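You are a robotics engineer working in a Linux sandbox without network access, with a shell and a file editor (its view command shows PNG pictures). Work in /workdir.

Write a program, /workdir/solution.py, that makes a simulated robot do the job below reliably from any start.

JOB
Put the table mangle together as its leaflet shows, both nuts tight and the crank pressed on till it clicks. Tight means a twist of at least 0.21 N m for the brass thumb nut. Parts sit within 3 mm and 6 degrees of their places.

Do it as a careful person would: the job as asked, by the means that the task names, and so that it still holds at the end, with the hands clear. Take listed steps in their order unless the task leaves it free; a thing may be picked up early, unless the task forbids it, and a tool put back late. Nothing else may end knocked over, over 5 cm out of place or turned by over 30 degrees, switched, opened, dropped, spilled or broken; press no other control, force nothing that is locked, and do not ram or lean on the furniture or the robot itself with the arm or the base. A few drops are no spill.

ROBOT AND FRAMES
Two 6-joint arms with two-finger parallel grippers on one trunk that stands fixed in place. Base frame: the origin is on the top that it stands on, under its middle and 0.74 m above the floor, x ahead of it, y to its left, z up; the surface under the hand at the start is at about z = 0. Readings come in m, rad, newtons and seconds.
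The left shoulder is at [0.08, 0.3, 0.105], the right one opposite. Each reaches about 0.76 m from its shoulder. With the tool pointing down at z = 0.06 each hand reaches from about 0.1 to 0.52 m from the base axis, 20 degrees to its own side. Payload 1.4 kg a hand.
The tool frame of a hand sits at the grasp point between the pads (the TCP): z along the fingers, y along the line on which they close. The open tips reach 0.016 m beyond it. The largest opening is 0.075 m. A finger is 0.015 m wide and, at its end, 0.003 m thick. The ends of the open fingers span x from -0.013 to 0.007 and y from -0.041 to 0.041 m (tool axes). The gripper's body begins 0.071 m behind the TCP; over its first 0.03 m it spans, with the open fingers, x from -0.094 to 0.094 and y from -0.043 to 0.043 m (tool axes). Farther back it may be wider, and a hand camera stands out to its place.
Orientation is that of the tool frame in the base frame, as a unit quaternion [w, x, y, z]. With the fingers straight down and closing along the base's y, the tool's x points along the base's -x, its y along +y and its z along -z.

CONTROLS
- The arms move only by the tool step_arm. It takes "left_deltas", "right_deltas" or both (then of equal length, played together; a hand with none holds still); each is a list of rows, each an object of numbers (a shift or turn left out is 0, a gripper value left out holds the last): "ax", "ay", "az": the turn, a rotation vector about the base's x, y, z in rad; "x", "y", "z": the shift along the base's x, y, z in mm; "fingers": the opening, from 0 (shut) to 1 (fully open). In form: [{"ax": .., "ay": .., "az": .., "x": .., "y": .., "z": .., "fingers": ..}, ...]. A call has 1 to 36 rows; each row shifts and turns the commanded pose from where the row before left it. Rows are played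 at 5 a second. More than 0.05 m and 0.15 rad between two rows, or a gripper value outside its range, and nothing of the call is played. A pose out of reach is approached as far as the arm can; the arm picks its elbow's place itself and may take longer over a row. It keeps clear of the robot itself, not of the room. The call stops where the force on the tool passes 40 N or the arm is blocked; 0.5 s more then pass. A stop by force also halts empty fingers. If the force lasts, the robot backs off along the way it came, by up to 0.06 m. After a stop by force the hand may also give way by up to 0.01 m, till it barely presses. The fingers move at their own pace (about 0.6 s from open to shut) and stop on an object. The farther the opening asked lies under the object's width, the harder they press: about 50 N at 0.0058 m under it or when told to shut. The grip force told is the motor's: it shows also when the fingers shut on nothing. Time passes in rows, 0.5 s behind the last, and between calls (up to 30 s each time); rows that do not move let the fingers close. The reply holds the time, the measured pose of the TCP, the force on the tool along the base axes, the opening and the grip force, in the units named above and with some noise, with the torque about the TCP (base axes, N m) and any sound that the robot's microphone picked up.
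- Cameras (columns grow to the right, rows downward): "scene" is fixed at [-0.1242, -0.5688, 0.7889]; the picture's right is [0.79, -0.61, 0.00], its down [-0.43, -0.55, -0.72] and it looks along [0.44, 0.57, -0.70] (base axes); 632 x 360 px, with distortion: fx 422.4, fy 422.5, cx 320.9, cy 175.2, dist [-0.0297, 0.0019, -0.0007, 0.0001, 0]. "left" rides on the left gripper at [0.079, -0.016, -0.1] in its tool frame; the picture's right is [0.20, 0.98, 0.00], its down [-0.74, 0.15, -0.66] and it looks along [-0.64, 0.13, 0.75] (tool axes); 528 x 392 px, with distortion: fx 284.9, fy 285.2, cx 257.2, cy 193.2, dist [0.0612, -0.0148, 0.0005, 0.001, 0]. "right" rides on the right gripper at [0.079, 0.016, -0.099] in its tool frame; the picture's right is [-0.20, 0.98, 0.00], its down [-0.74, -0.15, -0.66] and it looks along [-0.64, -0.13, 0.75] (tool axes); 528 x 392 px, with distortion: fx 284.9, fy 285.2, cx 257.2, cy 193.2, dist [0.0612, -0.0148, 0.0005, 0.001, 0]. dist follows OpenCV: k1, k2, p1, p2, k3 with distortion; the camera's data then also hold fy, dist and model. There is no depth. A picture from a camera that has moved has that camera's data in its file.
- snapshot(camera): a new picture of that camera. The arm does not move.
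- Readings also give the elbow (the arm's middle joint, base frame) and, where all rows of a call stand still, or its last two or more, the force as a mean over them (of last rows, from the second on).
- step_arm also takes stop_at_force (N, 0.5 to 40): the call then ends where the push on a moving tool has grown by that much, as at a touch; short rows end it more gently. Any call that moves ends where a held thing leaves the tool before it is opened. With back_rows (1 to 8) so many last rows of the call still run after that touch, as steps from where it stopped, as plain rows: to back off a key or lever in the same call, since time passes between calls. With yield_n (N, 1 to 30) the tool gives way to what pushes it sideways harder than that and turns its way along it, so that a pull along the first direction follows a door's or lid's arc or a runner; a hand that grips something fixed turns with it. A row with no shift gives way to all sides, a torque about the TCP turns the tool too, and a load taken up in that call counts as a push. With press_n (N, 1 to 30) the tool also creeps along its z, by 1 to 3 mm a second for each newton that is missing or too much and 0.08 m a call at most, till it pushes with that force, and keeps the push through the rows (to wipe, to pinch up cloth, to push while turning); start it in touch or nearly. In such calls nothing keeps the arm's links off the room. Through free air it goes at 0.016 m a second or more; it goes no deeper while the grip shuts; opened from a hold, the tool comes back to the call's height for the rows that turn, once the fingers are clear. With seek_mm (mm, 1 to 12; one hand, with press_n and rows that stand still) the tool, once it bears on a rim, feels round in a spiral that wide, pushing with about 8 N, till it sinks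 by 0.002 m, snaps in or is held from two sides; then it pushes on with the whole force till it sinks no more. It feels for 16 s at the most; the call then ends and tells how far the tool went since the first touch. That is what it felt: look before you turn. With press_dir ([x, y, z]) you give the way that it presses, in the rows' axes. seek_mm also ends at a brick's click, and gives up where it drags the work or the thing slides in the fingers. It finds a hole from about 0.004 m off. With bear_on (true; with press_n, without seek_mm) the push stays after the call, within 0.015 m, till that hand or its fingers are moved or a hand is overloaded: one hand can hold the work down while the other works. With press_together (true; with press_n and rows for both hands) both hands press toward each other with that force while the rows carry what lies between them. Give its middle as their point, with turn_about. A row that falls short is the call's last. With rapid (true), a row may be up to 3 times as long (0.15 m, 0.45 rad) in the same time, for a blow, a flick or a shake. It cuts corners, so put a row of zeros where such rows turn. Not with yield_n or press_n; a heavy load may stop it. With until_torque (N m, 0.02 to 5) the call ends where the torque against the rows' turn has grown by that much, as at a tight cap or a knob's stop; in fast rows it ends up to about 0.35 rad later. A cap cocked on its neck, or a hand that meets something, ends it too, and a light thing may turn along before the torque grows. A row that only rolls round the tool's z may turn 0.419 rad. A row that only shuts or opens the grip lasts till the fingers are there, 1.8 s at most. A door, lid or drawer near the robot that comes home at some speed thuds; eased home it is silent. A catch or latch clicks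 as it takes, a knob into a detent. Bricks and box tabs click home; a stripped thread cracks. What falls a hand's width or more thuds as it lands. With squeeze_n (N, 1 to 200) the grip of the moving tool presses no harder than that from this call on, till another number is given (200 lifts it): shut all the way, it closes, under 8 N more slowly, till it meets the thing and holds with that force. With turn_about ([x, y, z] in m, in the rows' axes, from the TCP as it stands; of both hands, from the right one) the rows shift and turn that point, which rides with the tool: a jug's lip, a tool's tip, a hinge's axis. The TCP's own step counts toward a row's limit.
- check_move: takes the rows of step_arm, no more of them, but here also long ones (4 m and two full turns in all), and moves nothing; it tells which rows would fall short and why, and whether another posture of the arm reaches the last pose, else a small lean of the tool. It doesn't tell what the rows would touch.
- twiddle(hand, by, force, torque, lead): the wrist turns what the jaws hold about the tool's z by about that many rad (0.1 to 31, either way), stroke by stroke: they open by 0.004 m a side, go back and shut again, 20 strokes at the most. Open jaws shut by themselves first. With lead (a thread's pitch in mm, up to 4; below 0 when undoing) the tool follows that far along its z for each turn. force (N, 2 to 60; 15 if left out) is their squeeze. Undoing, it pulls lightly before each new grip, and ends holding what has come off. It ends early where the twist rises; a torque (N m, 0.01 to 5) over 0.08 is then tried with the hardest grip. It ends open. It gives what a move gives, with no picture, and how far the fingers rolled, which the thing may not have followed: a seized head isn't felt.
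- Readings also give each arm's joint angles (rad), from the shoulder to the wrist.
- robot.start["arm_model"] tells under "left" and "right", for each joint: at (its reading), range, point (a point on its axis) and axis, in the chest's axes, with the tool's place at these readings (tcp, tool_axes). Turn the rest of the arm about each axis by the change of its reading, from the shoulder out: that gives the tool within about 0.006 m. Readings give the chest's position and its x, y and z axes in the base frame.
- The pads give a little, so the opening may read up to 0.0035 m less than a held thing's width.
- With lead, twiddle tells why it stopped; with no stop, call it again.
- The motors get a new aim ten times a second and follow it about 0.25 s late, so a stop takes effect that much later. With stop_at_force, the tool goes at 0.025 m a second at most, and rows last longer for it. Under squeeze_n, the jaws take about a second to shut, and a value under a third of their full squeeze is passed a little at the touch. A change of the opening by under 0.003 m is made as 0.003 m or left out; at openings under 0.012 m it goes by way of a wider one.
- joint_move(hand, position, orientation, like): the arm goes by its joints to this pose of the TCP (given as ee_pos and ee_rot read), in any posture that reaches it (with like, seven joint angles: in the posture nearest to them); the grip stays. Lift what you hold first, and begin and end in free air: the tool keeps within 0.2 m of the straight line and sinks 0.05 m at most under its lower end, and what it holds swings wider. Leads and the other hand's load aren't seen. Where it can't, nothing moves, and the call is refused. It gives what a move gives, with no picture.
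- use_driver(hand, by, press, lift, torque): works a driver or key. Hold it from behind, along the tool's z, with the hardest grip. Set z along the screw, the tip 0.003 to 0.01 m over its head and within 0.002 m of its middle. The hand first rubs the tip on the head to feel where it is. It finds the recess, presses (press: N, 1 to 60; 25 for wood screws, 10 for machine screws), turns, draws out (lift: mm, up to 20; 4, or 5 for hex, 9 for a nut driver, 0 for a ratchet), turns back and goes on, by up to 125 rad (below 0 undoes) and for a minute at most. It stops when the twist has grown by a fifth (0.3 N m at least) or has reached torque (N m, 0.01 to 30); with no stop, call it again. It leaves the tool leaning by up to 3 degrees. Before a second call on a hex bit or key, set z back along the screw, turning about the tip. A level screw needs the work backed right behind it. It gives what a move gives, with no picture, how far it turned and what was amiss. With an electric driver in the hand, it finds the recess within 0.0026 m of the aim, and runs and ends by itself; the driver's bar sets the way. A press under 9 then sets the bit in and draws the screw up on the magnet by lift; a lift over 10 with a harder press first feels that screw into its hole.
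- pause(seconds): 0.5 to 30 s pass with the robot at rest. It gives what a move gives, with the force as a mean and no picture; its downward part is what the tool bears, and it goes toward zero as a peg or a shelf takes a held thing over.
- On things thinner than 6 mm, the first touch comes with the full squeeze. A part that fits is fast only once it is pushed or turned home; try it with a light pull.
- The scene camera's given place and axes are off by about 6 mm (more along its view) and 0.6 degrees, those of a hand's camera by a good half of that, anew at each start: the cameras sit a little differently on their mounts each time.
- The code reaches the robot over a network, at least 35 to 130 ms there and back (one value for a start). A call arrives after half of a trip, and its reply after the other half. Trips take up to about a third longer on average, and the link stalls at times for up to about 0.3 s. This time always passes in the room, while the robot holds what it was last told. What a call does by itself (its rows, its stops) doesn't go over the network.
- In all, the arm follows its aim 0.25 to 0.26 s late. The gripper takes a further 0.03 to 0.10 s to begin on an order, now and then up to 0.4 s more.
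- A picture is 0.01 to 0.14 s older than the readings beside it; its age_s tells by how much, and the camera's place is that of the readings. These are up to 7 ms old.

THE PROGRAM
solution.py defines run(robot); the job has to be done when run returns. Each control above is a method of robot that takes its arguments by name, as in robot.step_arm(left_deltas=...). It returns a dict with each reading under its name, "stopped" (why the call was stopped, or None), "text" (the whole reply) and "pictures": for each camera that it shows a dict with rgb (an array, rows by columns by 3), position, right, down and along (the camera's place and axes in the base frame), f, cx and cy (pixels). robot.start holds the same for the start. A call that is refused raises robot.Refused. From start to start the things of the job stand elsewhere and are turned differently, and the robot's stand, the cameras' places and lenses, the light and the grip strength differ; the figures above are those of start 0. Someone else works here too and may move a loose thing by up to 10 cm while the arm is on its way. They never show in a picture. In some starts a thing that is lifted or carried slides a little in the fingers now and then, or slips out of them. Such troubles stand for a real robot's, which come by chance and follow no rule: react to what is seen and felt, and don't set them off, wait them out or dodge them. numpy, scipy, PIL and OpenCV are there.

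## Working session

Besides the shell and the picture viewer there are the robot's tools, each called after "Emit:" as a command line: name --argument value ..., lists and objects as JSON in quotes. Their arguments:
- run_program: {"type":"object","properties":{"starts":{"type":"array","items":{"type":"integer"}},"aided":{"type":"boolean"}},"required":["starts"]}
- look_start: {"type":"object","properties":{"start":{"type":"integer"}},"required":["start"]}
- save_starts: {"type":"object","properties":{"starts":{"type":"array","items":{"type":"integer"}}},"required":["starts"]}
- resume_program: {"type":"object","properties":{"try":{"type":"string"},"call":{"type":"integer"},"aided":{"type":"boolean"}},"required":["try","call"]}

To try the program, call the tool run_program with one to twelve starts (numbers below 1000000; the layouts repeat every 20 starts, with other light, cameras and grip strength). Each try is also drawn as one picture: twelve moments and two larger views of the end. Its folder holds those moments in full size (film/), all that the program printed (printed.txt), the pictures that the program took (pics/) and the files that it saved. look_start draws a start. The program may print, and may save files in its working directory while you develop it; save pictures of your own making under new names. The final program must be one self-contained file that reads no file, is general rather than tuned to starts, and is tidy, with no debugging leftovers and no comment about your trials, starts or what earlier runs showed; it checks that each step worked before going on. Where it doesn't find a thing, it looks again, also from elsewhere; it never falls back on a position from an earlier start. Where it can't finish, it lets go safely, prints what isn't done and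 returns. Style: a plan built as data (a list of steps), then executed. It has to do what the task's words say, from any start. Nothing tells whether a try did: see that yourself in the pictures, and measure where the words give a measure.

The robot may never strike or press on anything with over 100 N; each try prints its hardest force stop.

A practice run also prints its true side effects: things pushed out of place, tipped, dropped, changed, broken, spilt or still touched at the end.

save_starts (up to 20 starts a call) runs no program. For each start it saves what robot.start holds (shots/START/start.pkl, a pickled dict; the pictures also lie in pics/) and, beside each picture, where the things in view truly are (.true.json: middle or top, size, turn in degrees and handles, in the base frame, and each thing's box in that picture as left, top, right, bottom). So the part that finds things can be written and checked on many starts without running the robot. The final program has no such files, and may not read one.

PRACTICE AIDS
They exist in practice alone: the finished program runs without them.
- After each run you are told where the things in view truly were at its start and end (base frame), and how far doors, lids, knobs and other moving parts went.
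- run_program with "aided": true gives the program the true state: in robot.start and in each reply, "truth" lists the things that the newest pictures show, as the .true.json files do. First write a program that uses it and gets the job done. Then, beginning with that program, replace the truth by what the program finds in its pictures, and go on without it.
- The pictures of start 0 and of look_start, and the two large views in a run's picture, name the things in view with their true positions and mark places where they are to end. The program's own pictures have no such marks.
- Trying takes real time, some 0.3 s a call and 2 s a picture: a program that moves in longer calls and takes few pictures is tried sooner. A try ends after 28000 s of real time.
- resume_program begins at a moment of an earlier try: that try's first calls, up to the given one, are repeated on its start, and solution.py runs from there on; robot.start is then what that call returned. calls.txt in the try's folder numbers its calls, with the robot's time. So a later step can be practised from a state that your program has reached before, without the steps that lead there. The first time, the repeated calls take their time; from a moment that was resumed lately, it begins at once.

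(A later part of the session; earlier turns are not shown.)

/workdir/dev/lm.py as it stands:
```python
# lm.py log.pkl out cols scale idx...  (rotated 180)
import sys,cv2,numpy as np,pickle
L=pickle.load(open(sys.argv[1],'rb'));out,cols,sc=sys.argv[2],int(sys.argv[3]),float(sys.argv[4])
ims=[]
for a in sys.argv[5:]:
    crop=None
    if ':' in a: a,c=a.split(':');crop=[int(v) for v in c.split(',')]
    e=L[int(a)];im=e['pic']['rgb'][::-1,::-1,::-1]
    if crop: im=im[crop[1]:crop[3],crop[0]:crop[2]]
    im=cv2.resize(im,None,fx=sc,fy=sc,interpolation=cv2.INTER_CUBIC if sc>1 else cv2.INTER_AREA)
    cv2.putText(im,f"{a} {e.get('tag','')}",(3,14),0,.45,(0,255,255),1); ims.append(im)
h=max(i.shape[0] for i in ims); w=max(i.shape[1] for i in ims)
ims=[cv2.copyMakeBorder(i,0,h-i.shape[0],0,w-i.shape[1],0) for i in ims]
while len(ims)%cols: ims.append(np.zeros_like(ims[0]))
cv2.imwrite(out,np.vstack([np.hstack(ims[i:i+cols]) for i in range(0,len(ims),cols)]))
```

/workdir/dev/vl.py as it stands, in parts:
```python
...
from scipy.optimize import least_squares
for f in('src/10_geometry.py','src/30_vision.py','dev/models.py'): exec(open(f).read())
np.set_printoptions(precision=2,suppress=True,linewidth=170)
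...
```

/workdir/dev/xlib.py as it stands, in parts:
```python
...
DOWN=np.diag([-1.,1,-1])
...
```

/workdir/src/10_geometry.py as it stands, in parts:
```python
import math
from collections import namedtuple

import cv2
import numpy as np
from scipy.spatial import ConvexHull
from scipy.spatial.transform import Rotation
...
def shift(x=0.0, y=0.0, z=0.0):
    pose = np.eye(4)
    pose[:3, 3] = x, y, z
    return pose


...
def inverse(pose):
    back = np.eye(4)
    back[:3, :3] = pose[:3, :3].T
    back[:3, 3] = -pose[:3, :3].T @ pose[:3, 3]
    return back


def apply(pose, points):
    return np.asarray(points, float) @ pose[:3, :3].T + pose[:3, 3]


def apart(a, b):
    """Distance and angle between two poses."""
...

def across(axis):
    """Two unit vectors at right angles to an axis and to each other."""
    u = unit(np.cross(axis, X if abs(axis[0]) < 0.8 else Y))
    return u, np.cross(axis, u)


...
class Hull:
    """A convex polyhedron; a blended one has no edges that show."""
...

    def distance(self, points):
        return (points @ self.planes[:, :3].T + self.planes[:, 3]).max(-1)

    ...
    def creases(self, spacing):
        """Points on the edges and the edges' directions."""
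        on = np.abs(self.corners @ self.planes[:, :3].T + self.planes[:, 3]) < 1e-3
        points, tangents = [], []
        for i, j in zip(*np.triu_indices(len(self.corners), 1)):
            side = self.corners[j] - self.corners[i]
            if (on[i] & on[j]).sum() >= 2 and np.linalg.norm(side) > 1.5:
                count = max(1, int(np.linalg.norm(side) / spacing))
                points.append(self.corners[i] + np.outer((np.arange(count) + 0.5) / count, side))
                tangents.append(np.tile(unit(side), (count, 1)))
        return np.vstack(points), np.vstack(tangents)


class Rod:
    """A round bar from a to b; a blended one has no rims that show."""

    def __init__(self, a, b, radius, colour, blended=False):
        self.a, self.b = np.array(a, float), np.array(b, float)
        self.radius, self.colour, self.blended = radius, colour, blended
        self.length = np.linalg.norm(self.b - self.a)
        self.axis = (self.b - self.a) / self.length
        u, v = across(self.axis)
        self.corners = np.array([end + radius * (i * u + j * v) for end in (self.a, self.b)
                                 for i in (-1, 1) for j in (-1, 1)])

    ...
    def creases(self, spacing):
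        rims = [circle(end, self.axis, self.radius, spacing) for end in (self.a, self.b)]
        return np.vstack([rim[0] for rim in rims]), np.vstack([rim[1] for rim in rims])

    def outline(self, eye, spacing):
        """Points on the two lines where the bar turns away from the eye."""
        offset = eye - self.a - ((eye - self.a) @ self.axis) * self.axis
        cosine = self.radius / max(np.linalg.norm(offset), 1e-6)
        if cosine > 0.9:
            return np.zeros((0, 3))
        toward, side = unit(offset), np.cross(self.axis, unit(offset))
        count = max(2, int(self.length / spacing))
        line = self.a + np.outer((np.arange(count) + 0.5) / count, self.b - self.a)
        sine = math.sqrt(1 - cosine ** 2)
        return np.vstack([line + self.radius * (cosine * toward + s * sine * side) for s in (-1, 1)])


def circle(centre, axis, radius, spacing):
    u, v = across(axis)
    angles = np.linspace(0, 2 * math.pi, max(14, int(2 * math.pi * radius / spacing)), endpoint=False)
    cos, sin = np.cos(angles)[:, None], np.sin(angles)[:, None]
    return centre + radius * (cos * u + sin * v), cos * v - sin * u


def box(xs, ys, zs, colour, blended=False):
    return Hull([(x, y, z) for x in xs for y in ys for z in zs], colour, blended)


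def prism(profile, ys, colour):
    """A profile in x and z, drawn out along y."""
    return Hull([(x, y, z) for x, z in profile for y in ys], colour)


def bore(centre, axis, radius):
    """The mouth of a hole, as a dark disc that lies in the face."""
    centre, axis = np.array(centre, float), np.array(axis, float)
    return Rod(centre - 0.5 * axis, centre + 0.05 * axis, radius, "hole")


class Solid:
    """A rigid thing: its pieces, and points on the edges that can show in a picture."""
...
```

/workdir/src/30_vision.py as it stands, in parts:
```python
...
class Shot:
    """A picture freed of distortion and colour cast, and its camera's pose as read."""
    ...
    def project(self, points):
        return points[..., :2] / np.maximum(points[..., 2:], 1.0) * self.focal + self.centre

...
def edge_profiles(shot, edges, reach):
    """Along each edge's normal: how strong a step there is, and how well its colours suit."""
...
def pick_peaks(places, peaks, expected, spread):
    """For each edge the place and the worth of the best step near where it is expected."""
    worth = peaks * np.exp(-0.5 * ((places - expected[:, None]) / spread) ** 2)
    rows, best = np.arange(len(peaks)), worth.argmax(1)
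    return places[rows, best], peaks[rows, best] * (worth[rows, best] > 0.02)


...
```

```bash
cd /workdir
python3 - <<'E'
import json,glob,collections,numpy as np
N=collections.defaultdict(list)
for s in range(20):
    T={}
    for f in glob.glob(f'shots/{s}/pics/*.true.json'):
        for t in json.load(open(f))['things']: T[t['name'],tuple(t['centre'])]=t
    F=[t for t in T.values() if t['name']=='mangle frame'][0]
    for t in T.values(): N[t['name']].append((s,np.round((np.array(t['centre'])-[*F['centre'][:2],0])*1e3).astype(int).tolist(),t['size'],t['yaw']))
for n,v in N.items():
    print(n,len(v),v[0][2])
    if len(v)<14: print('   ',[(a[0],a[1],a[3]) for a in v])
E
python3 dev/lm.py runs/006_start0/log.pkl v/a.png 2 1.3 38 39 40 41; python3 -c "
import pickle
L=pickle.load(open('runs/005_start0/log.pkl','rb'));print([(i,e['h'][0],e['tag']) for i,e in enumerate(L)][12:])"
```

```text
[(12, 'r', 'br 0 60 0.20'), (13, 'r', 'br 80 45 0.21'), (14, 'r', 'pb 80 40 0.21'), (15, 'r', 'pb 0 70 0.20'), (16, 'r', 'nut 0 40 0.21'), (17, 'r', 'cr 0 70 0.21'), (18, 'r', 'cr -70 40 0.29'), (19, 'r', 'cr 70 40 0.21'), (20, 'r', 'sh 20 50 0.21'), (21, 'r', 'sh 80 35 0.20'), (22, 'r', 'rol 30 70 0.32'), (23, 'l', 't 0 70 0.30'), (24, 'l', 't -80 50 0.30'), (25, 'l', 't 80 50 0.30'), (26, 'l', 't 0 40 0.21'), (27, 'l', 't 0 45 0.20'), (28, 'l', 't 30 60 0.20'), (29, 'l', 't -80 35 0.21'), (30, 'l', 'sh -30 50 0.21'), (31, 'l', 'L 0 50 0.20'), (32, 'l', 'L 0 50 0.20'), (33, 'l', 'L 10 50 0.20')]Traceback (most recent call last):
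  File "<stdin>", line 8, in <module>
KeyError: 'size'
```

View /workdir/v/a.png

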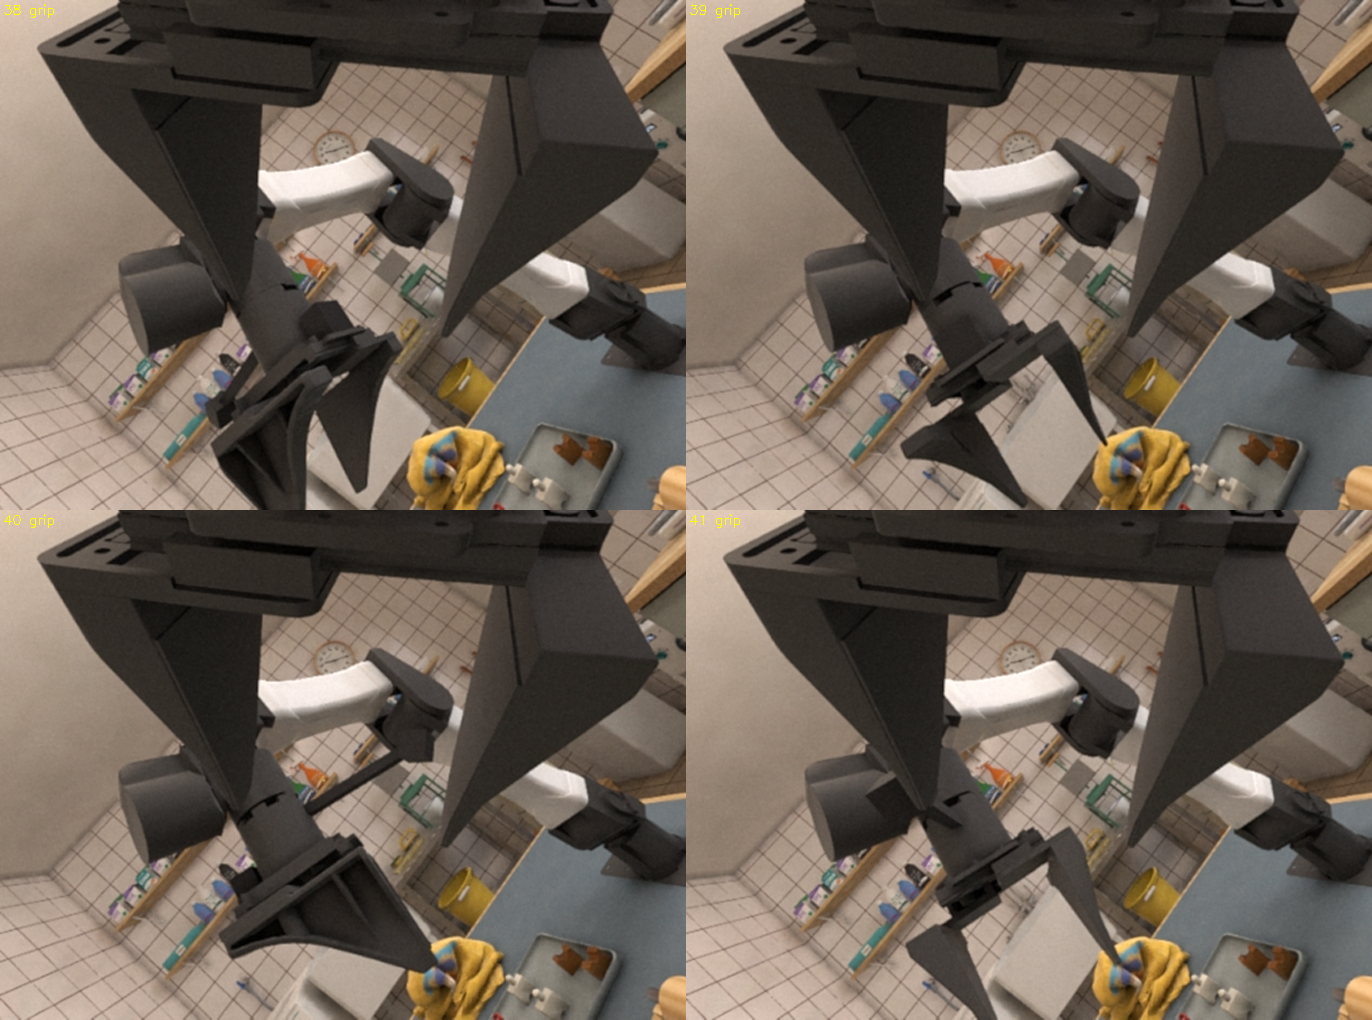

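```bash
cd /workdir && python3 - <<'E'
import json,glob,collections,numpy as np
N=collections.defaultdict(list)
for s in range(20):
    T={}
    for f in glob.glob(f'shots/{s}/pics/*.true.json'):
        for t in json.load(open(f))['things']: T[t['name'],tuple(t['centre'])]=t
    F=[t for t in T.values() if t['name']=='mangle frame'][0]
    for t in T.values(): N[t['name']].append((s,np.round((np.array(t['centre'])-[*F['centre'][:2],0])*1e3).astype(int).tolist(),t.get('size'),t.get('yaw')))
for n,v in N.items():
    print(n,len(v),v[0][2])
    if len(v)<14: print('   ',[(a[0],a[1],a[3]) for a in v])
E
python3 dev/lm.py runs/005_start0/log.pkl v/a.png 3 1.05 20 22 30 31 32 33; cat dev/parts.py
```

```text
mangle frame 20 [0.29, 0.155, 0.182]
bronze bearing 38 [0.015, 0.027, 0.024]
pressure block 40 [0.015, 0.027, 0.038]
coil spring 40 [0.017, 0.016, 0.026]
wooden roller 20 [0.044, 0.044, 0.28]
rubber roller 20 [0.044, 0.044, 0.302]
feed board 40 [0.2, 0.05, 0.022]
top beam 20 [0.276, 0.06, 0.032]
brass thumb nut 39 [0.028, 0.028, 0.016]
mangle crank 19 [0.084, 0.022, 0.076]
small parts tray 14 [0.17, 0.31, 0.012]
long parts tray 7 [0.26, 0.31, 0.012]
    [(1, [-91, 313, 6], -93.0), (4, [-113, 344, 6], -91.0), (10, [-75, 314, 6], -90.0), (12, [-133, 305, 6], -92.0), (13, [-122, 355, 6], -96.0), (18, [-97, 338, 6], -90.0), (19, [-93, 321, 6], -86.0)]
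yellow t-shirt 2 None
    [(3, [-69, -552, 32], None), (7, [-61, -555, 32], None)]
roller rest 1 [0.33, 0.125, 0.036]
    [(3, [-177, -19, 18], -92.0)]
exec(open('dev/vl.py').read())
L=pickle.load(open('runs/005_start0/log.pkl','rb'))
FG=Solid([p.moved(shift(0,s*37.5,0)) for s in(1,-1) for p in m_finger(D_finger,s)],2.5)
MM={'left':[-3.96,2.77,-1,0,0,0],'right':[2.1,-.15,3.8,-.006,0,0]}
SH={}
def P(x,y,z,a): return shift(x,y,z)@turn(Z,a*DEG)
SC=dict(bearing=(m_bearing,D_bearing,[P(236,-321,4,-11),P(223,-271,4,19)]),block=(m_block,D_block,[P(295,-297,4,8),P(305,-368,4,8)]),spring=(m_spring,D_spring,[P(349,-290,4,8),P(358,-361,4,8)]),
 nut=(m_nut,D_nut,[P(400,-283,4,8),P(410,-354,4,8)]),crank=(m_crank,D_crank,[P(473,-309,15,8)@shift(-31,38,0)]),
 wood=(lambda d:m_roller(d,'wood'),D_wood,[P(212,-27,32,7)]),rubber=(lambda d:m_roller(d,'blue'),D_rubber,[P(289,-29,32,7)@shift(0,11,0)]),
 beam=(m_beam,D_beam,[P(330,407,4,88)]),board=(m_board,D_board,[P(326,315,4,-92),P(323,235,4,-92)]))
ALL=[(n,m(d),T) for n,(m,d,Ts) in SC.items() for T in Ts]
cams={}
for i in list(range(12,26))+[28,29,30]:
    sh=SH[i]=Shot(L[i]['pic']);h=L[i]['h'];G=inverse(MOUNT(h)@motion(np.array(MM[h])));C0=sh.read@motion(np.array(MM[h]))
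    vis=[(S,T) for n,S,T in ALL if sh.shows(apply(inverse(C0)@T,S.middles)).any()]
    f=fit_edges(sh,lambda v:[(S,inverse(C0@motion(v))@T) for S,T in vis],cov(5,5,5,.025,.025,.025),[(FG,G),(BODY,G)],most=1500)
    cams[i]=C0@motion(f.values),G;print(i,f.values[:3],f.values[3:]/DEG,round(f.support,2))
ims=[]
for n,fixed,idx in[('bearing','a h',range(12,16)),('block','a ph',range(12,17)),('spring','h',range(12,17)),('nut','r h',range(15,20)),('crank','hr',range(15,20)),('wood','e1 e2',(14,20,21,22,30)),('rubber','e1 e3',(14,20,21,22,30)),('beam','l',(23,24,25,28,29)),('board','l',(23,24,25,28,29))]:
    m,D,Ts=SC[n];views=[];S=m(D)
    for i in idx:
        C,G=cams[i]
        for T in Ts:
            oth=[(FG,G),(BODY,G)]+[(S2,inverse(C)@T2) for n2,S2,T2 in ALL if T2 is not T]
            T0=inverse(C)@T;f=fit_edges(SH[i],lambda v:[(S,T0@motion(v))],cov(1.5,1.5,1.5,.015,.015,.03),oth)
            if f.count>40: views.append(dict(shot=SH[i],pose=T0@motion(f.values),pose0=T0,cov=cov(1.5,1.5,1.5,.015,.015,.03),others=oth,n=f.count))
    print(n);D=dimfit(m,D,[k for k in D if k not in fixed.split()],views,6,spreads=(3,2.5,2,1.5,1,1));S=m(D)
    for v in sorted(views,key=lambda v:-v['n'])[:2 if n not in('spring','wood') else 1]:
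        e=visible_edges(v['shot'],S,v['pose'],v['others'],3000);u=v['shot'].size-1-e.pixels;c=(u.min(0)+u.max(0))/2;r=min((u.max(0)-u.min(0)).max()/2+8,190);c=np.clip(c,r,v['shot'].size-r)
        ims.append(draw(v['shot'],[e],165/r,(c[0]-r,c[1]-r,c[0]+r,c[1]+r)))
tile(ims,4)
```

View /workdir/v/a.png

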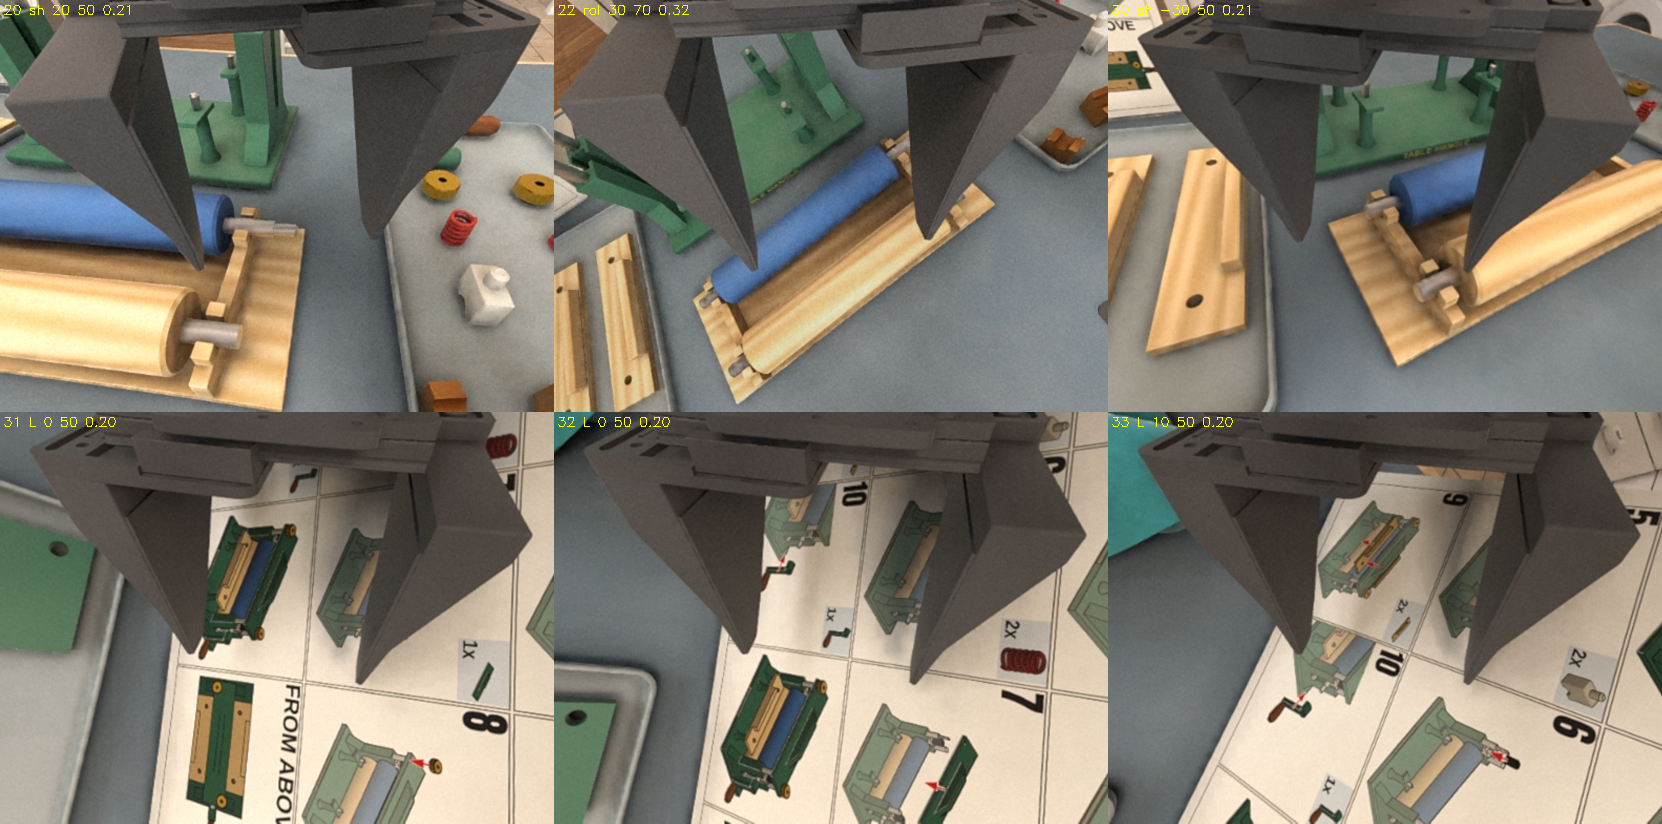

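```bash
cd /workdir && python3 dev/lm.py runs/005_start0/log.pkl v/b.png 3 0.8 17 18 19 21 14 16; python3 dev/lm.py runs/005_start0/log.pkl v/a.png 3 5 20:205,185,305,255 31:60,190,160,260 32:10,320,110,390; python3 - <<'E'
import cv2,numpy as np
a=cv2.imread('/workdir/v/a.png');b=cv2.imread('/workdir/v/b.png');w=max(a.shape[1],b.shape[1])
cv2.imwrite('/workdir/v/a.png',np.vstack([cv2.copyMakeBorder(i,0,0,0,w-i.shape[1],0) for i in(a,b)]))
E
```

```text
(no output)
```

View /workdir/v/a.png

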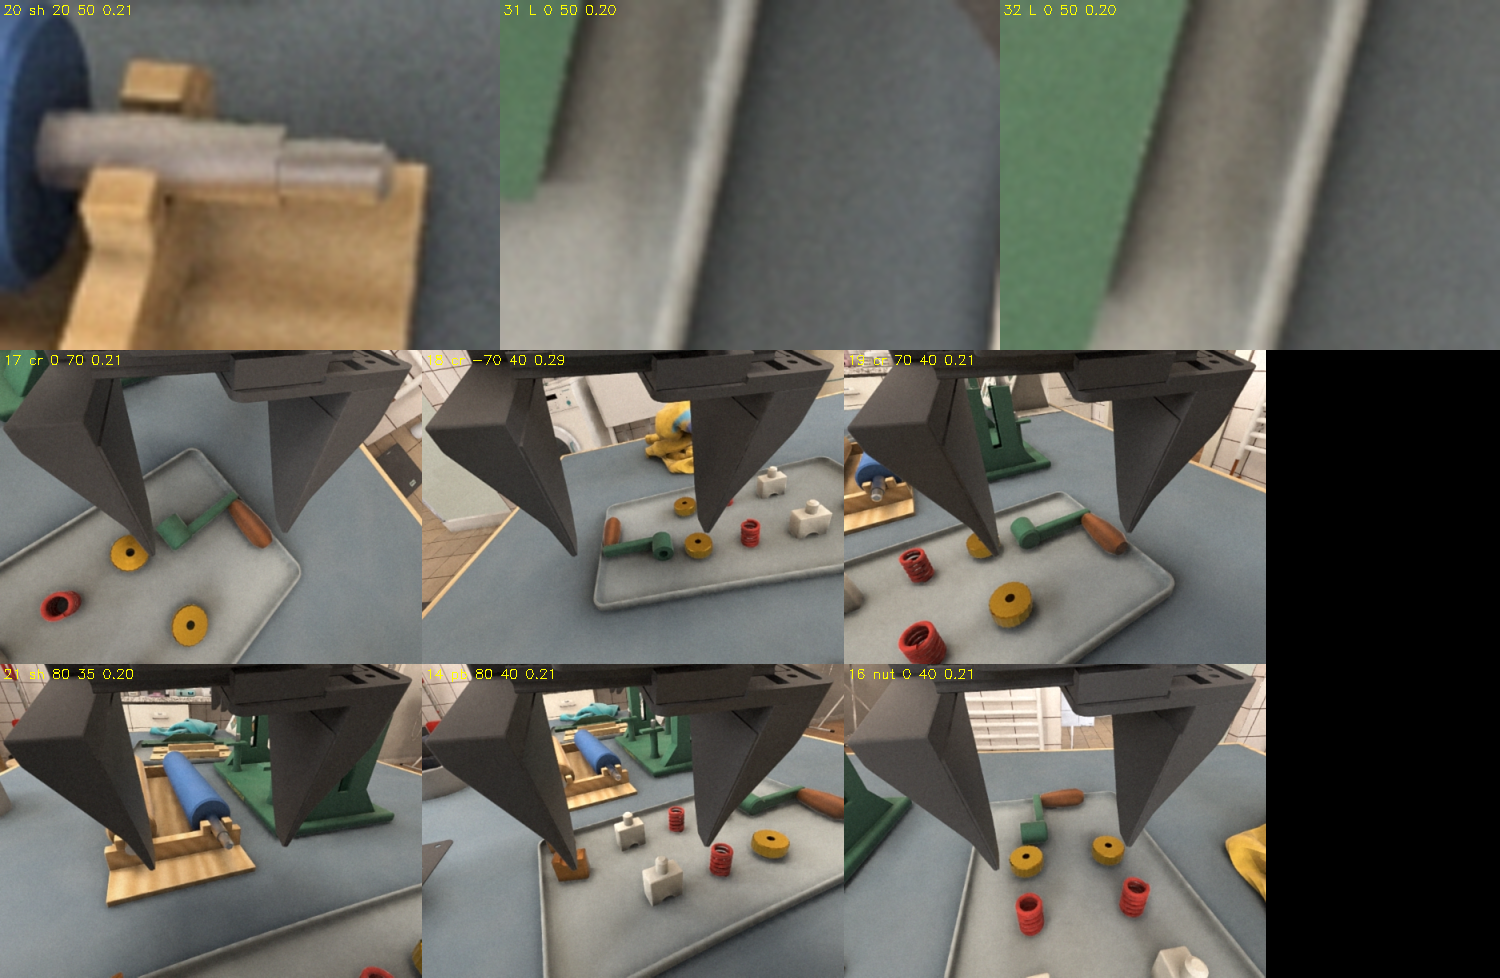

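```bash
cd /workdir
python3 - <<'E'
p='src/10_geometry.py';s=open(p).read()
s=s.replace('''        return np.vstack(points), np.vstack(tangents)


class Rod:''','''        return np.vstack(points), np.vstack(tangents)

    def surface(self, spacing):
        points = [self.creases(spacing)[0], self.corners]
        for plane in self.planes:
            face = self.corners[np.abs(self.corners @ plane[:3] + plane[3]) < 1e-3]
            axes = np.array(across(plane[:3]))
            spans = [spread(side.min(), side.max(), spacing) for side in axes @ face.T]
            grid = np.stack(np.meshgrid(*spans), -1).reshape(-1, 2) @ axes - plane[3] * plane[:3]
            points.append(grid[self.distance(grid) < 0.01])
        return np.vstack(points)


class Rod:''')
s=s.replace('''    def outline(self, eye, spacing):''','''    def surface(self, spacing):
        rings = [(self.a + self.axis * along, self.radius) for along in spread(0, self.length, spacing)]
        rings += [(end, radius) for end in (self.a, self.b) for radius in np.arange(0.1, self.radius, spacing)]
        return np.vstack([circle(centre, self.axis, radius, spacing)[0] for centre, radius in rings])

    def outline(self, eye, spacing):''')
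s=s.replace('''def across(axis):''','''def spread(low, high, spacing):
    """Evenly spaced values from low to high, no farther apart than spacing."""
    return np.linspace(low, high, int(math.ceil(abs(high - low) / spacing)) + 1)


def thinned(points, spacing):
    return points[np.unique(np.round(points / spacing), axis=0, return_index=True)[1]]


def across(axis):''')
s=s.replace('''    def distance(self, points):
        return np.min([piece''','''    @cached_property
    def surface(self):
        return thinned(np.vstack([piece.surface(2.5) for piece in self.pieces]), 1.8)

    def distance(self, points):
        return np.min([piece''')
s=s.replace('''from collections import namedtuple
''','''from collections import namedtuple
from functools import cached_property, lru_cache
''').replace("import ConvexHull","import ConvexHull, cKDTree")
s=s.replace('''def apply(pose, points):
    return np.asarray(points, float) @ pose[:3, :3].T + pose[:3, 3]''','''def apply(pose, points):
    """Points carried by a pose, or by each pose of a stack."""
    if pose.ndim > 2:
        return np.asarray(points, float) @ pose[..., :3, :3].swapaxes(-1, -2) + pose[..., None, :3, 3]
    return np.asarray(points, float) @ pose[:3, :3].T + pose[:3, 3]''')
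open(p,'w').write(s)
E
cat > src/20_models.py <<'E'


# ----------------------------------------------------------------------------
# The mangle. The frame's origin is under its middle, y runs along the rollers
# to the left, x from the front board to the rear one.
# ----------------------------------------------------------------------------

POST_Y, POST_TOP, STUD_X, STUD_TOP, PILLAR_TOP = 124.0, 122.8, 22.5, 182.0, 156.2
PIN_X, PIN_Y, SHELF_TOP, PIN_TOP = 48.2, 75.0, 66.8, 79.6
BASE_TOP, CHANNEL_FLOOR = 15.6, 40.0
BOTH = (-1, 1)


def frame_solid():
    top, bead = BASE_TOP, 6.2
    a, b = 77.5 - bead, 145 - bead
    pieces = [box((-a, a), (-b, b), (0, top), "green", True)]
    for s in BOTH:
        pieces += [Rod((s * a, -b, top - bead), (s * a, b, top - bead), bead, "green", True),
                   Rod((-a, s * b, top - bead), (a, s * b, top - bead), bead, "green", True),
                   box((-14.1, 14.1), (s * 112.3, s * 135.6), (top, 50), "green"),
                   Rod((-s * STUD_X, s * POST_Y, PILLAR_TOP), (-s * STUD_X, s * POST_Y, STUD_TOP), 2.85, "steel")]
        for t in BOTH:
            pillar, pin = np.array([t * STUD_X, s * POST_Y, 0]), np.array([t * PIN_X, s * PIN_Y, 0])
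            pieces += [box((t * 14.1, t * 30.6), (s * 112.3, s * 135.6), (top, POST_TOP), "green"),
                       box((t * 6.6, t * 14.1), (s * 112.3, s * 115.6), (50, POST_TOP), "green"),
                       box((t * 6.6, t * 14.1), (s * 132.3, s * 135.6), (50, POST_TOP), "green"),
                       prism([(t * 30.6, top), (t * 55, top), (t * 30.6, 47)], (s * 112.3, s * 135.6), "green"),
                       Rod(pillar + POST_TOP * Z, pillar + PILLAR_TOP * Z, 6.1, "steel"),
                       box((t * 32.2, t * 71.9), (s * 66.25, s * 83.75), (62.7, SHELF_TOP), "green"),
                       Rod(pin + SHELF_TOP * Z, pin + PIN_TOP * Z, 3.55, "steel"),
                       Rod(pin + top * Z, pin + 62.7 * Z, 6.9, "green", True)]
    return Solid(pieces, 3.5)


def notched(plain, open_side, colour):
    """A slide block from its plain face to the face with the shaft's notch."""
    deep = math.copysign(6.3, open_side - plain)
    floor, knee = open_side - deep, open_side - 0.62 * deep
    pieces = [box((-13.5, 13.5), (-7.5, 7.5), (plain, floor), colour)]
    for t in BOTH:
        pieces += [prism([(t * 13.5, floor), (t * 13.5, knee), (t * 4.7, knee), (t * 1.6, floor)], (-7.5, 7.5), colour),
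                   prism([(t * 13.5, knee), (t * 13.5, open_side), (t * 6.3, open_side), (t * 4.7, knee)],
                         (-7.5, 7.5), colour)]
    return pieces


def roller_solid(colour, right_end, stub=()):
    return Solid([Rod(-110 * Y, 110 * Y, 22, colour), Rod(110 * Y, 140 * Y, 5.6, "steel"),
                  Rod(-110 * Y, -right_end * Y, 5.6, "steel"), *stub], 3)


def beam_solid():
    rib = Hull([(x, s * y, z) for x in (-6.8, 6.8) for s in BOTH for y, z in ((84, 10), (45, 32))], "green")
    holes = [bore((-s * STUD_X, s * POST_Y, 10), Z, 3.5) for s in BOTH]
    return Solid([box((-30, 30), (-138, 138), (0, 10), "green"), rib, *holes], 3)


def board_solid():
    holes = [bore((-4, s * PIN_Y, 8), Z, 4.5) for s in BOTH]
    return Solid([box((-25, 25), (-100, 100), (0, 8), "wood"), box((13.5, 25), (-60, 60), (8, 22), "wood"), *holes], 2.5)


def crank_solid():
    """The origin is the mouth of the bore, which opens toward y; the arm points along x."""
    handle = [Rod((62, -start, 0), (62, -end, 0), radius, "handle")
              for start, end, radius in ((24, 40, 7.4), (40, 66, 9.6), (66, 76, 8.2))]
    return Solid([Rod(0 * Y, -24 * Y, 11, "green"), box((0, 68), (-16, -24), (-5.6, 5.6), "green"),
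                  bore(0 * Y, Y, 4.6), *handle], 1.8)


def rest_solid():
    rails = [box((-58, 58), (s * 116, s * 128), (6, 26), "wood") for s in BOTH]
    lugs = [box((x - 4, x + 4), (s * 116, s * 128), (26, 36), "wood") for s in BOTH for x in (-49, -27, 27, 49)]
    return Solid([box((-62.5, 62.5), (-165, 165), (0, 6), "wood"), *rails, *lugs], 4)


FRAME, REST, BEAM, BOARD, CRANK = frame_solid(), rest_solid(), beam_solid(), board_solid(), crank_solid()
BEARING = Solid(notched(0, 24, "bronze"), 1.3)
BLOCK = Solid(notched(26.5, 0, "white") + [Rod(26.5 * Z, 38 * Z, 4.5, "white")], 1.3)
SPRING = Solid([Rod(0 * Z, 26 * Z, 8.15, "red"), bore(26 * Z, Z, 5.4)], 1.3)
NUT = Solid([Rod(6 * Z, 16 * Z, 14, "brass"), Rod(0 * Z, 6 * Z, 7, "brass"), bore(16 * Z, Z, 3)], 1.5)
WOOD_ROLLER = roller_solid("wood", 140)
RUBBER_ROLLER = roller_solid("blue", 146, [Rod(-146 * Y, -162 * Y, 4, "steel")])
E
cat > src/40_arm.py <<'E'


# ----------------------------------------------------------------------------
# The arm: kinematics and shape. Joints: base, shoulder, elbow, pitch, yaw, roll.
# ----------------------------------------------------------------------------

SIDE = {"left": 1, "right": -1}
UPPER, FORE, BEND = 264.0, math.hypot(245, 60), math.atan2(60, 245)
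LINKS = np.array([(0, 0, 0), (20, 0, 105), (0, 0, UPPER), (-60, 0, 245), (0, 0, 74), (0, 0, 0), (44, 0, 166.4)])
AXES = (2, 1, 1, 1, 0, 2)
LOWEST = np.array([-2.58, -1.535, 0.035, -1.535, -1.535, -2.059])
HIGHEST = np.array([2.58, 2.059, 3.054, 1.535, 1.535, 2.059])
FULL_GAP, TIP = 75.0, 15.0


def arm_base(hand):
    return shift(60, 300 * SIDE[hand], 0)


def camera_mount(hand):
    mount = shift(79.2, -16 * SIDE[hand], -99.6)
    mount[:3, :3] = Rotation.from_euler("xyz", [-41.3, 0, 90 - 11.7 * SIDE[hand]], degrees=True).as_matrix()
    return mount


def link_poses(base, joints):
    """The poses of the six links and of the tool, for one set of joint angles or a stack of them."""
    joints = np.asarray(joints, float)
    cos, sin = np.cos(joints), np.sin(joints)
    pose, poses = base, []
    for k, axis in enumerate(AXES):
        i, j = (axis + 1) % 3, (axis + 2) % 3
        step = np.tile(shift(*LINKS[k]), joints.shape[:-1] + (1, 1))
        step[..., i, i] = step[..., j, j] = cos[..., k]
        step[..., j, i], step[..., i, j] = sin[..., k], -sin[..., k]
        pose = pose @ step
        poses.append(pose)
    return poses + [pose @ shift(*LINKS[6])]


def solve_joints(base, tool):
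    """Joint angles for a tool pose or a stack of them; nan where the arm is too short."""
    tool = inverse(base) @ tool
    wrist = tool[..., :3, 3] - tool[..., :3, :3] @ LINKS[6]
    swing = np.arctan2(wrist[..., 1], wrist[..., 0])
    cos, sin = np.cos(swing)[..., None], np.sin(swing)[..., None]
    out, side = cos * tool[..., 0, :] + sin * tool[..., 1, :], cos * tool[..., 1, :] - sin * tool[..., 0, :]
    pitch = np.arctan2(out[..., 2], tool[..., 2, 2]) % (2 * math.pi)
    far = np.hypot(wrist[..., 0], wrist[..., 1]) - LINKS[1, 0] - LINKS[4, 2] * np.sin(pitch)
    high = wrist[..., 2] - LINKS[1, 2] - LINKS[4, 2] * np.cos(pitch)
    cosine = (far ** 2 + high ** 2 - UPPER ** 2 - FORE ** 2) / (2 * UPPER * FORE)
    elbow = np.arccos(np.where(np.abs(cosine) < 1, cosine, np.nan))
    shoulder = np.arctan2(far, high) - np.arctan2(FORE * np.sin(elbow), UPPER + FORE * np.cos(elbow))
    return np.stack([swing, shoulder, elbow + BEND, pitch - shoulder - elbow - BEND,
                     -np.arcsin(np.clip(side[..., 2], -1, 1)), np.arctan2(side[..., 0], side[..., 1])], -1)


def joint_room(joints):
    """How far the joints are from their limits, the stretched arm and the wrist's dead point."""
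    room = np.minimum(joints - LOWEST, HIGHEST - joints).min(-1)
    room = np.minimum(room, np.minimum(joints[..., 2] - BEND - 0.3, 1.4 - np.abs(joints[..., 4])))
    return np.nan_to_num(room, nan=-9.0)


def finger_pieces(side, gap):
    def section(z, near, outer):
        part = (9.8 - z) / 66.8
        return [(x, y, z) for x in (near, -6 - 62 * part) for y in (-0.8 + 3.9 * part, outer)]

    tip = [(x, y, z) for x, z in ((7.9, 13.2), (-6, 9.8)) for y in (-0.8, 2.4)]
    knee, root = section(-13, 7.7, 7.2), section(-55.1, 7.9, 24.5)
    foot = [(x, y, -64) for x in (7.9, -68) for y in (4.1, 24.5)]
    return [Hull((np.array(corners) + gap / 2 * Y) * (1, side, 1), "grey") for corners in (tip + knee, knee + root + foot)]


@lru_cache(maxsize=None)
def fingers_solid(gap):
    return Solid(finger_pieces(1, gap) + finger_pieces(-1, gap), 2.5)


PALM = Solid([box((-94, 12), (-75, 75), (-110, -62), "grey")], 50)


def finger_balls():
    """Balls (x, y, z, radius) that fill the finger whose pad lies at y = 0."""
    balls = []
    for z, far, radius in ((13, -8, 2), (9.5, -10, 2), (5.5, -13, 2.3), (1, -15, 2.7), (-5, -19, 3.2), (-12, -24, 3.8),
                           (-21, -32, 5.5), (-32, -42, 8), (-45, -62, 10.5), (-59, -90, 12.5)):
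        balls += [(x, radius, z, radius) for x in spread(far + radius, 8 - radius, 1.7 * radius)]
    return np.array(balls)


def ball_row(start, end, radius):
    count = int(np.linalg.norm(np.subtract(end, start)) / radius) + 2
    return [(*point, radius) for point in np.linspace(start, end, count)]


FINGER_BALLS = finger_balls()
LINK_BALLS = {
    1: np.array(ball_row((0, 0, 110), (0, 0, UPPER), 36)),
    2: np.array(ball_row((-60, 0, 40), (-60, 0, 245), 33) + [(-30, 0, 10, 38)]),
    3: np.array(ball_row((25, 0, 25), (65, 0, 74), 34)),
    5: np.array(ball_row((0, 0, 0), (0, 0, 65), 34)),
}
BASE_BALLS = np.array(ball_row((0, 0, 20), (0, 0, 70), 44) + [(20, y, 105, 38) for y in (-14, 14)])


@lru_cache(maxsize=None)
def hand_balls(hand, gap):
    palm = [(x, y, -80, 13) for x in spread(-83, -1, 21) for y in spread(-34, 34, 23)]
    camera = camera_mount(hand)
    bracket = ball_row((-15, 0, -108), camera[:3, 3] - 12 * camera[:3, 2], 11) + [(*apply(camera, -12 * Z), 19)]
    fingers = [(FINGER_BALLS + (0, gap / 2, 0, 0)) * (1, s, 1, 1) for s in BOTH]
    return np.vstack([*fingers, palm, bracket])
E
cat > dev/lib.py <<'E'
import sys,pickle,time,json,glob
for _f in sorted(glob.glob('/workdir/src/[0-9]*.py')): exec(compile(open(_f).read(),_f,'exec'))
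np.set_printoptions(precision=2,suppress=True,linewidth=170)
def canvas(shot,sc=1,gamma=.75): return cv2.resize((255*np.clip(shot.rgb[::-1,::-1,::-1]/255,0,1)**gamma).astype(np.uint8),None,fx=sc,fy=sc,interpolation=cv2.INTER_CUBIC)
def draw(shot,items,sc=2,crop=None,gamma=.75):
    im=canvas(shot,sc,gamma)
    for e in items:
        if not len(e.points): continue
        pl,pk=edge_profiles(shot,e,5);t,w=pick_peaks(pl,pk,np.zeros(len(pl)),1.5)
        for u,tt,ww in zip(shot.size-1-e.pixels,t,w):
            c=(255,0,255) if ww>.3 and abs(tt)<.8 else ((0,255,255) if ww>.3 else (255,255,0))
            q=np.round((u+.5)*sc-.5).astype(int);im[max(q[1],0):q[1]+1+(sc>1.6),max(q[0],0):q[0]+1+(sc>1.6)]=c
    if crop is not None: im=im[int(crop[1]*sc):int(crop[3]*sc),int(crop[0]*sc):int(crop[2]*sc)]
    return im
def tile(ims,cols,out='/workdir/v/a.png'):
    ims=list(ims);h=max(i.shape[0] for i in ims); w=max(i.shape[1] for i in ims)
    ims=[cv2.copyMakeBorder(i,0,h-i.shape[0],0,w-i.shape[1],0) for i in ims]
    while len(ims)%cols: ims.append(np.zeros_like(ims[0]))
    cv2.imwrite(out,np.vstack([np.hstack(ims[i:i+cols]) for i in range(0,len(ims),cols)]))
def cov(*s): return np.diag(np.square(s))
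E
cat > /tmp/t.py <<'E'
exec(open('dev/lib.py').read())
def joints(r,h):
    q=r[h+'_joint angles'];s=-SIDE[h]
    return np.array([s*q[0],q[1],q[3],q[4],s*(q[5]-np.pi/2),s*q[6]])
L=pickle.load(open('runs/006_start0/log.pkl','rb'));K=pickle.load(open('dev/kc.pkl','rb'));ims=[]
off={'right':np.radians([.09,.48,-.21,1.03,.82,1.57]),'left':np.radians([.92,-.09,.59,.4,.69,-4.15])}
for i in(38,39,40,41):
    e=L[i];sh=Shot(e['pic']);C=link_poses(arm_base('left'),joints(e['r'],'left')+off['left'])[-1]@K[0,'left'][0]['Mt']
    q=joints(e['r'],'right')+off['right'];P=link_poses(arm_base('right'),q);im=canvas(sh,2)
    assert np.allclose(solve_joints(arm_base('right'),P[-1]),q)
    for T,B in [(P[k],b) for k,b in LINK_BALLS.items()]+[(P[-1],hand_balls('right',75)),(arm_base('right'),BASE_BALLS)]:
        c=apply(inverse(C)@T,B[:,:3])
        for u,z,r in zip((sh.size-1-sh.project(c))*2,c[:,2],B[:,3]): cv2.circle(im,tuple(int(v) for v in u),int(2*r*285/z),(0,255,0),1)
    ims.append(im[180:,100:])
tile(ims,2);print(len(hand_balls('right',75)),sum(len(b) for b in LINK_BALLS.values()),len(FRAME.surface))
E
python3 /tmp/t.py
```

```text
132 21 35526
```

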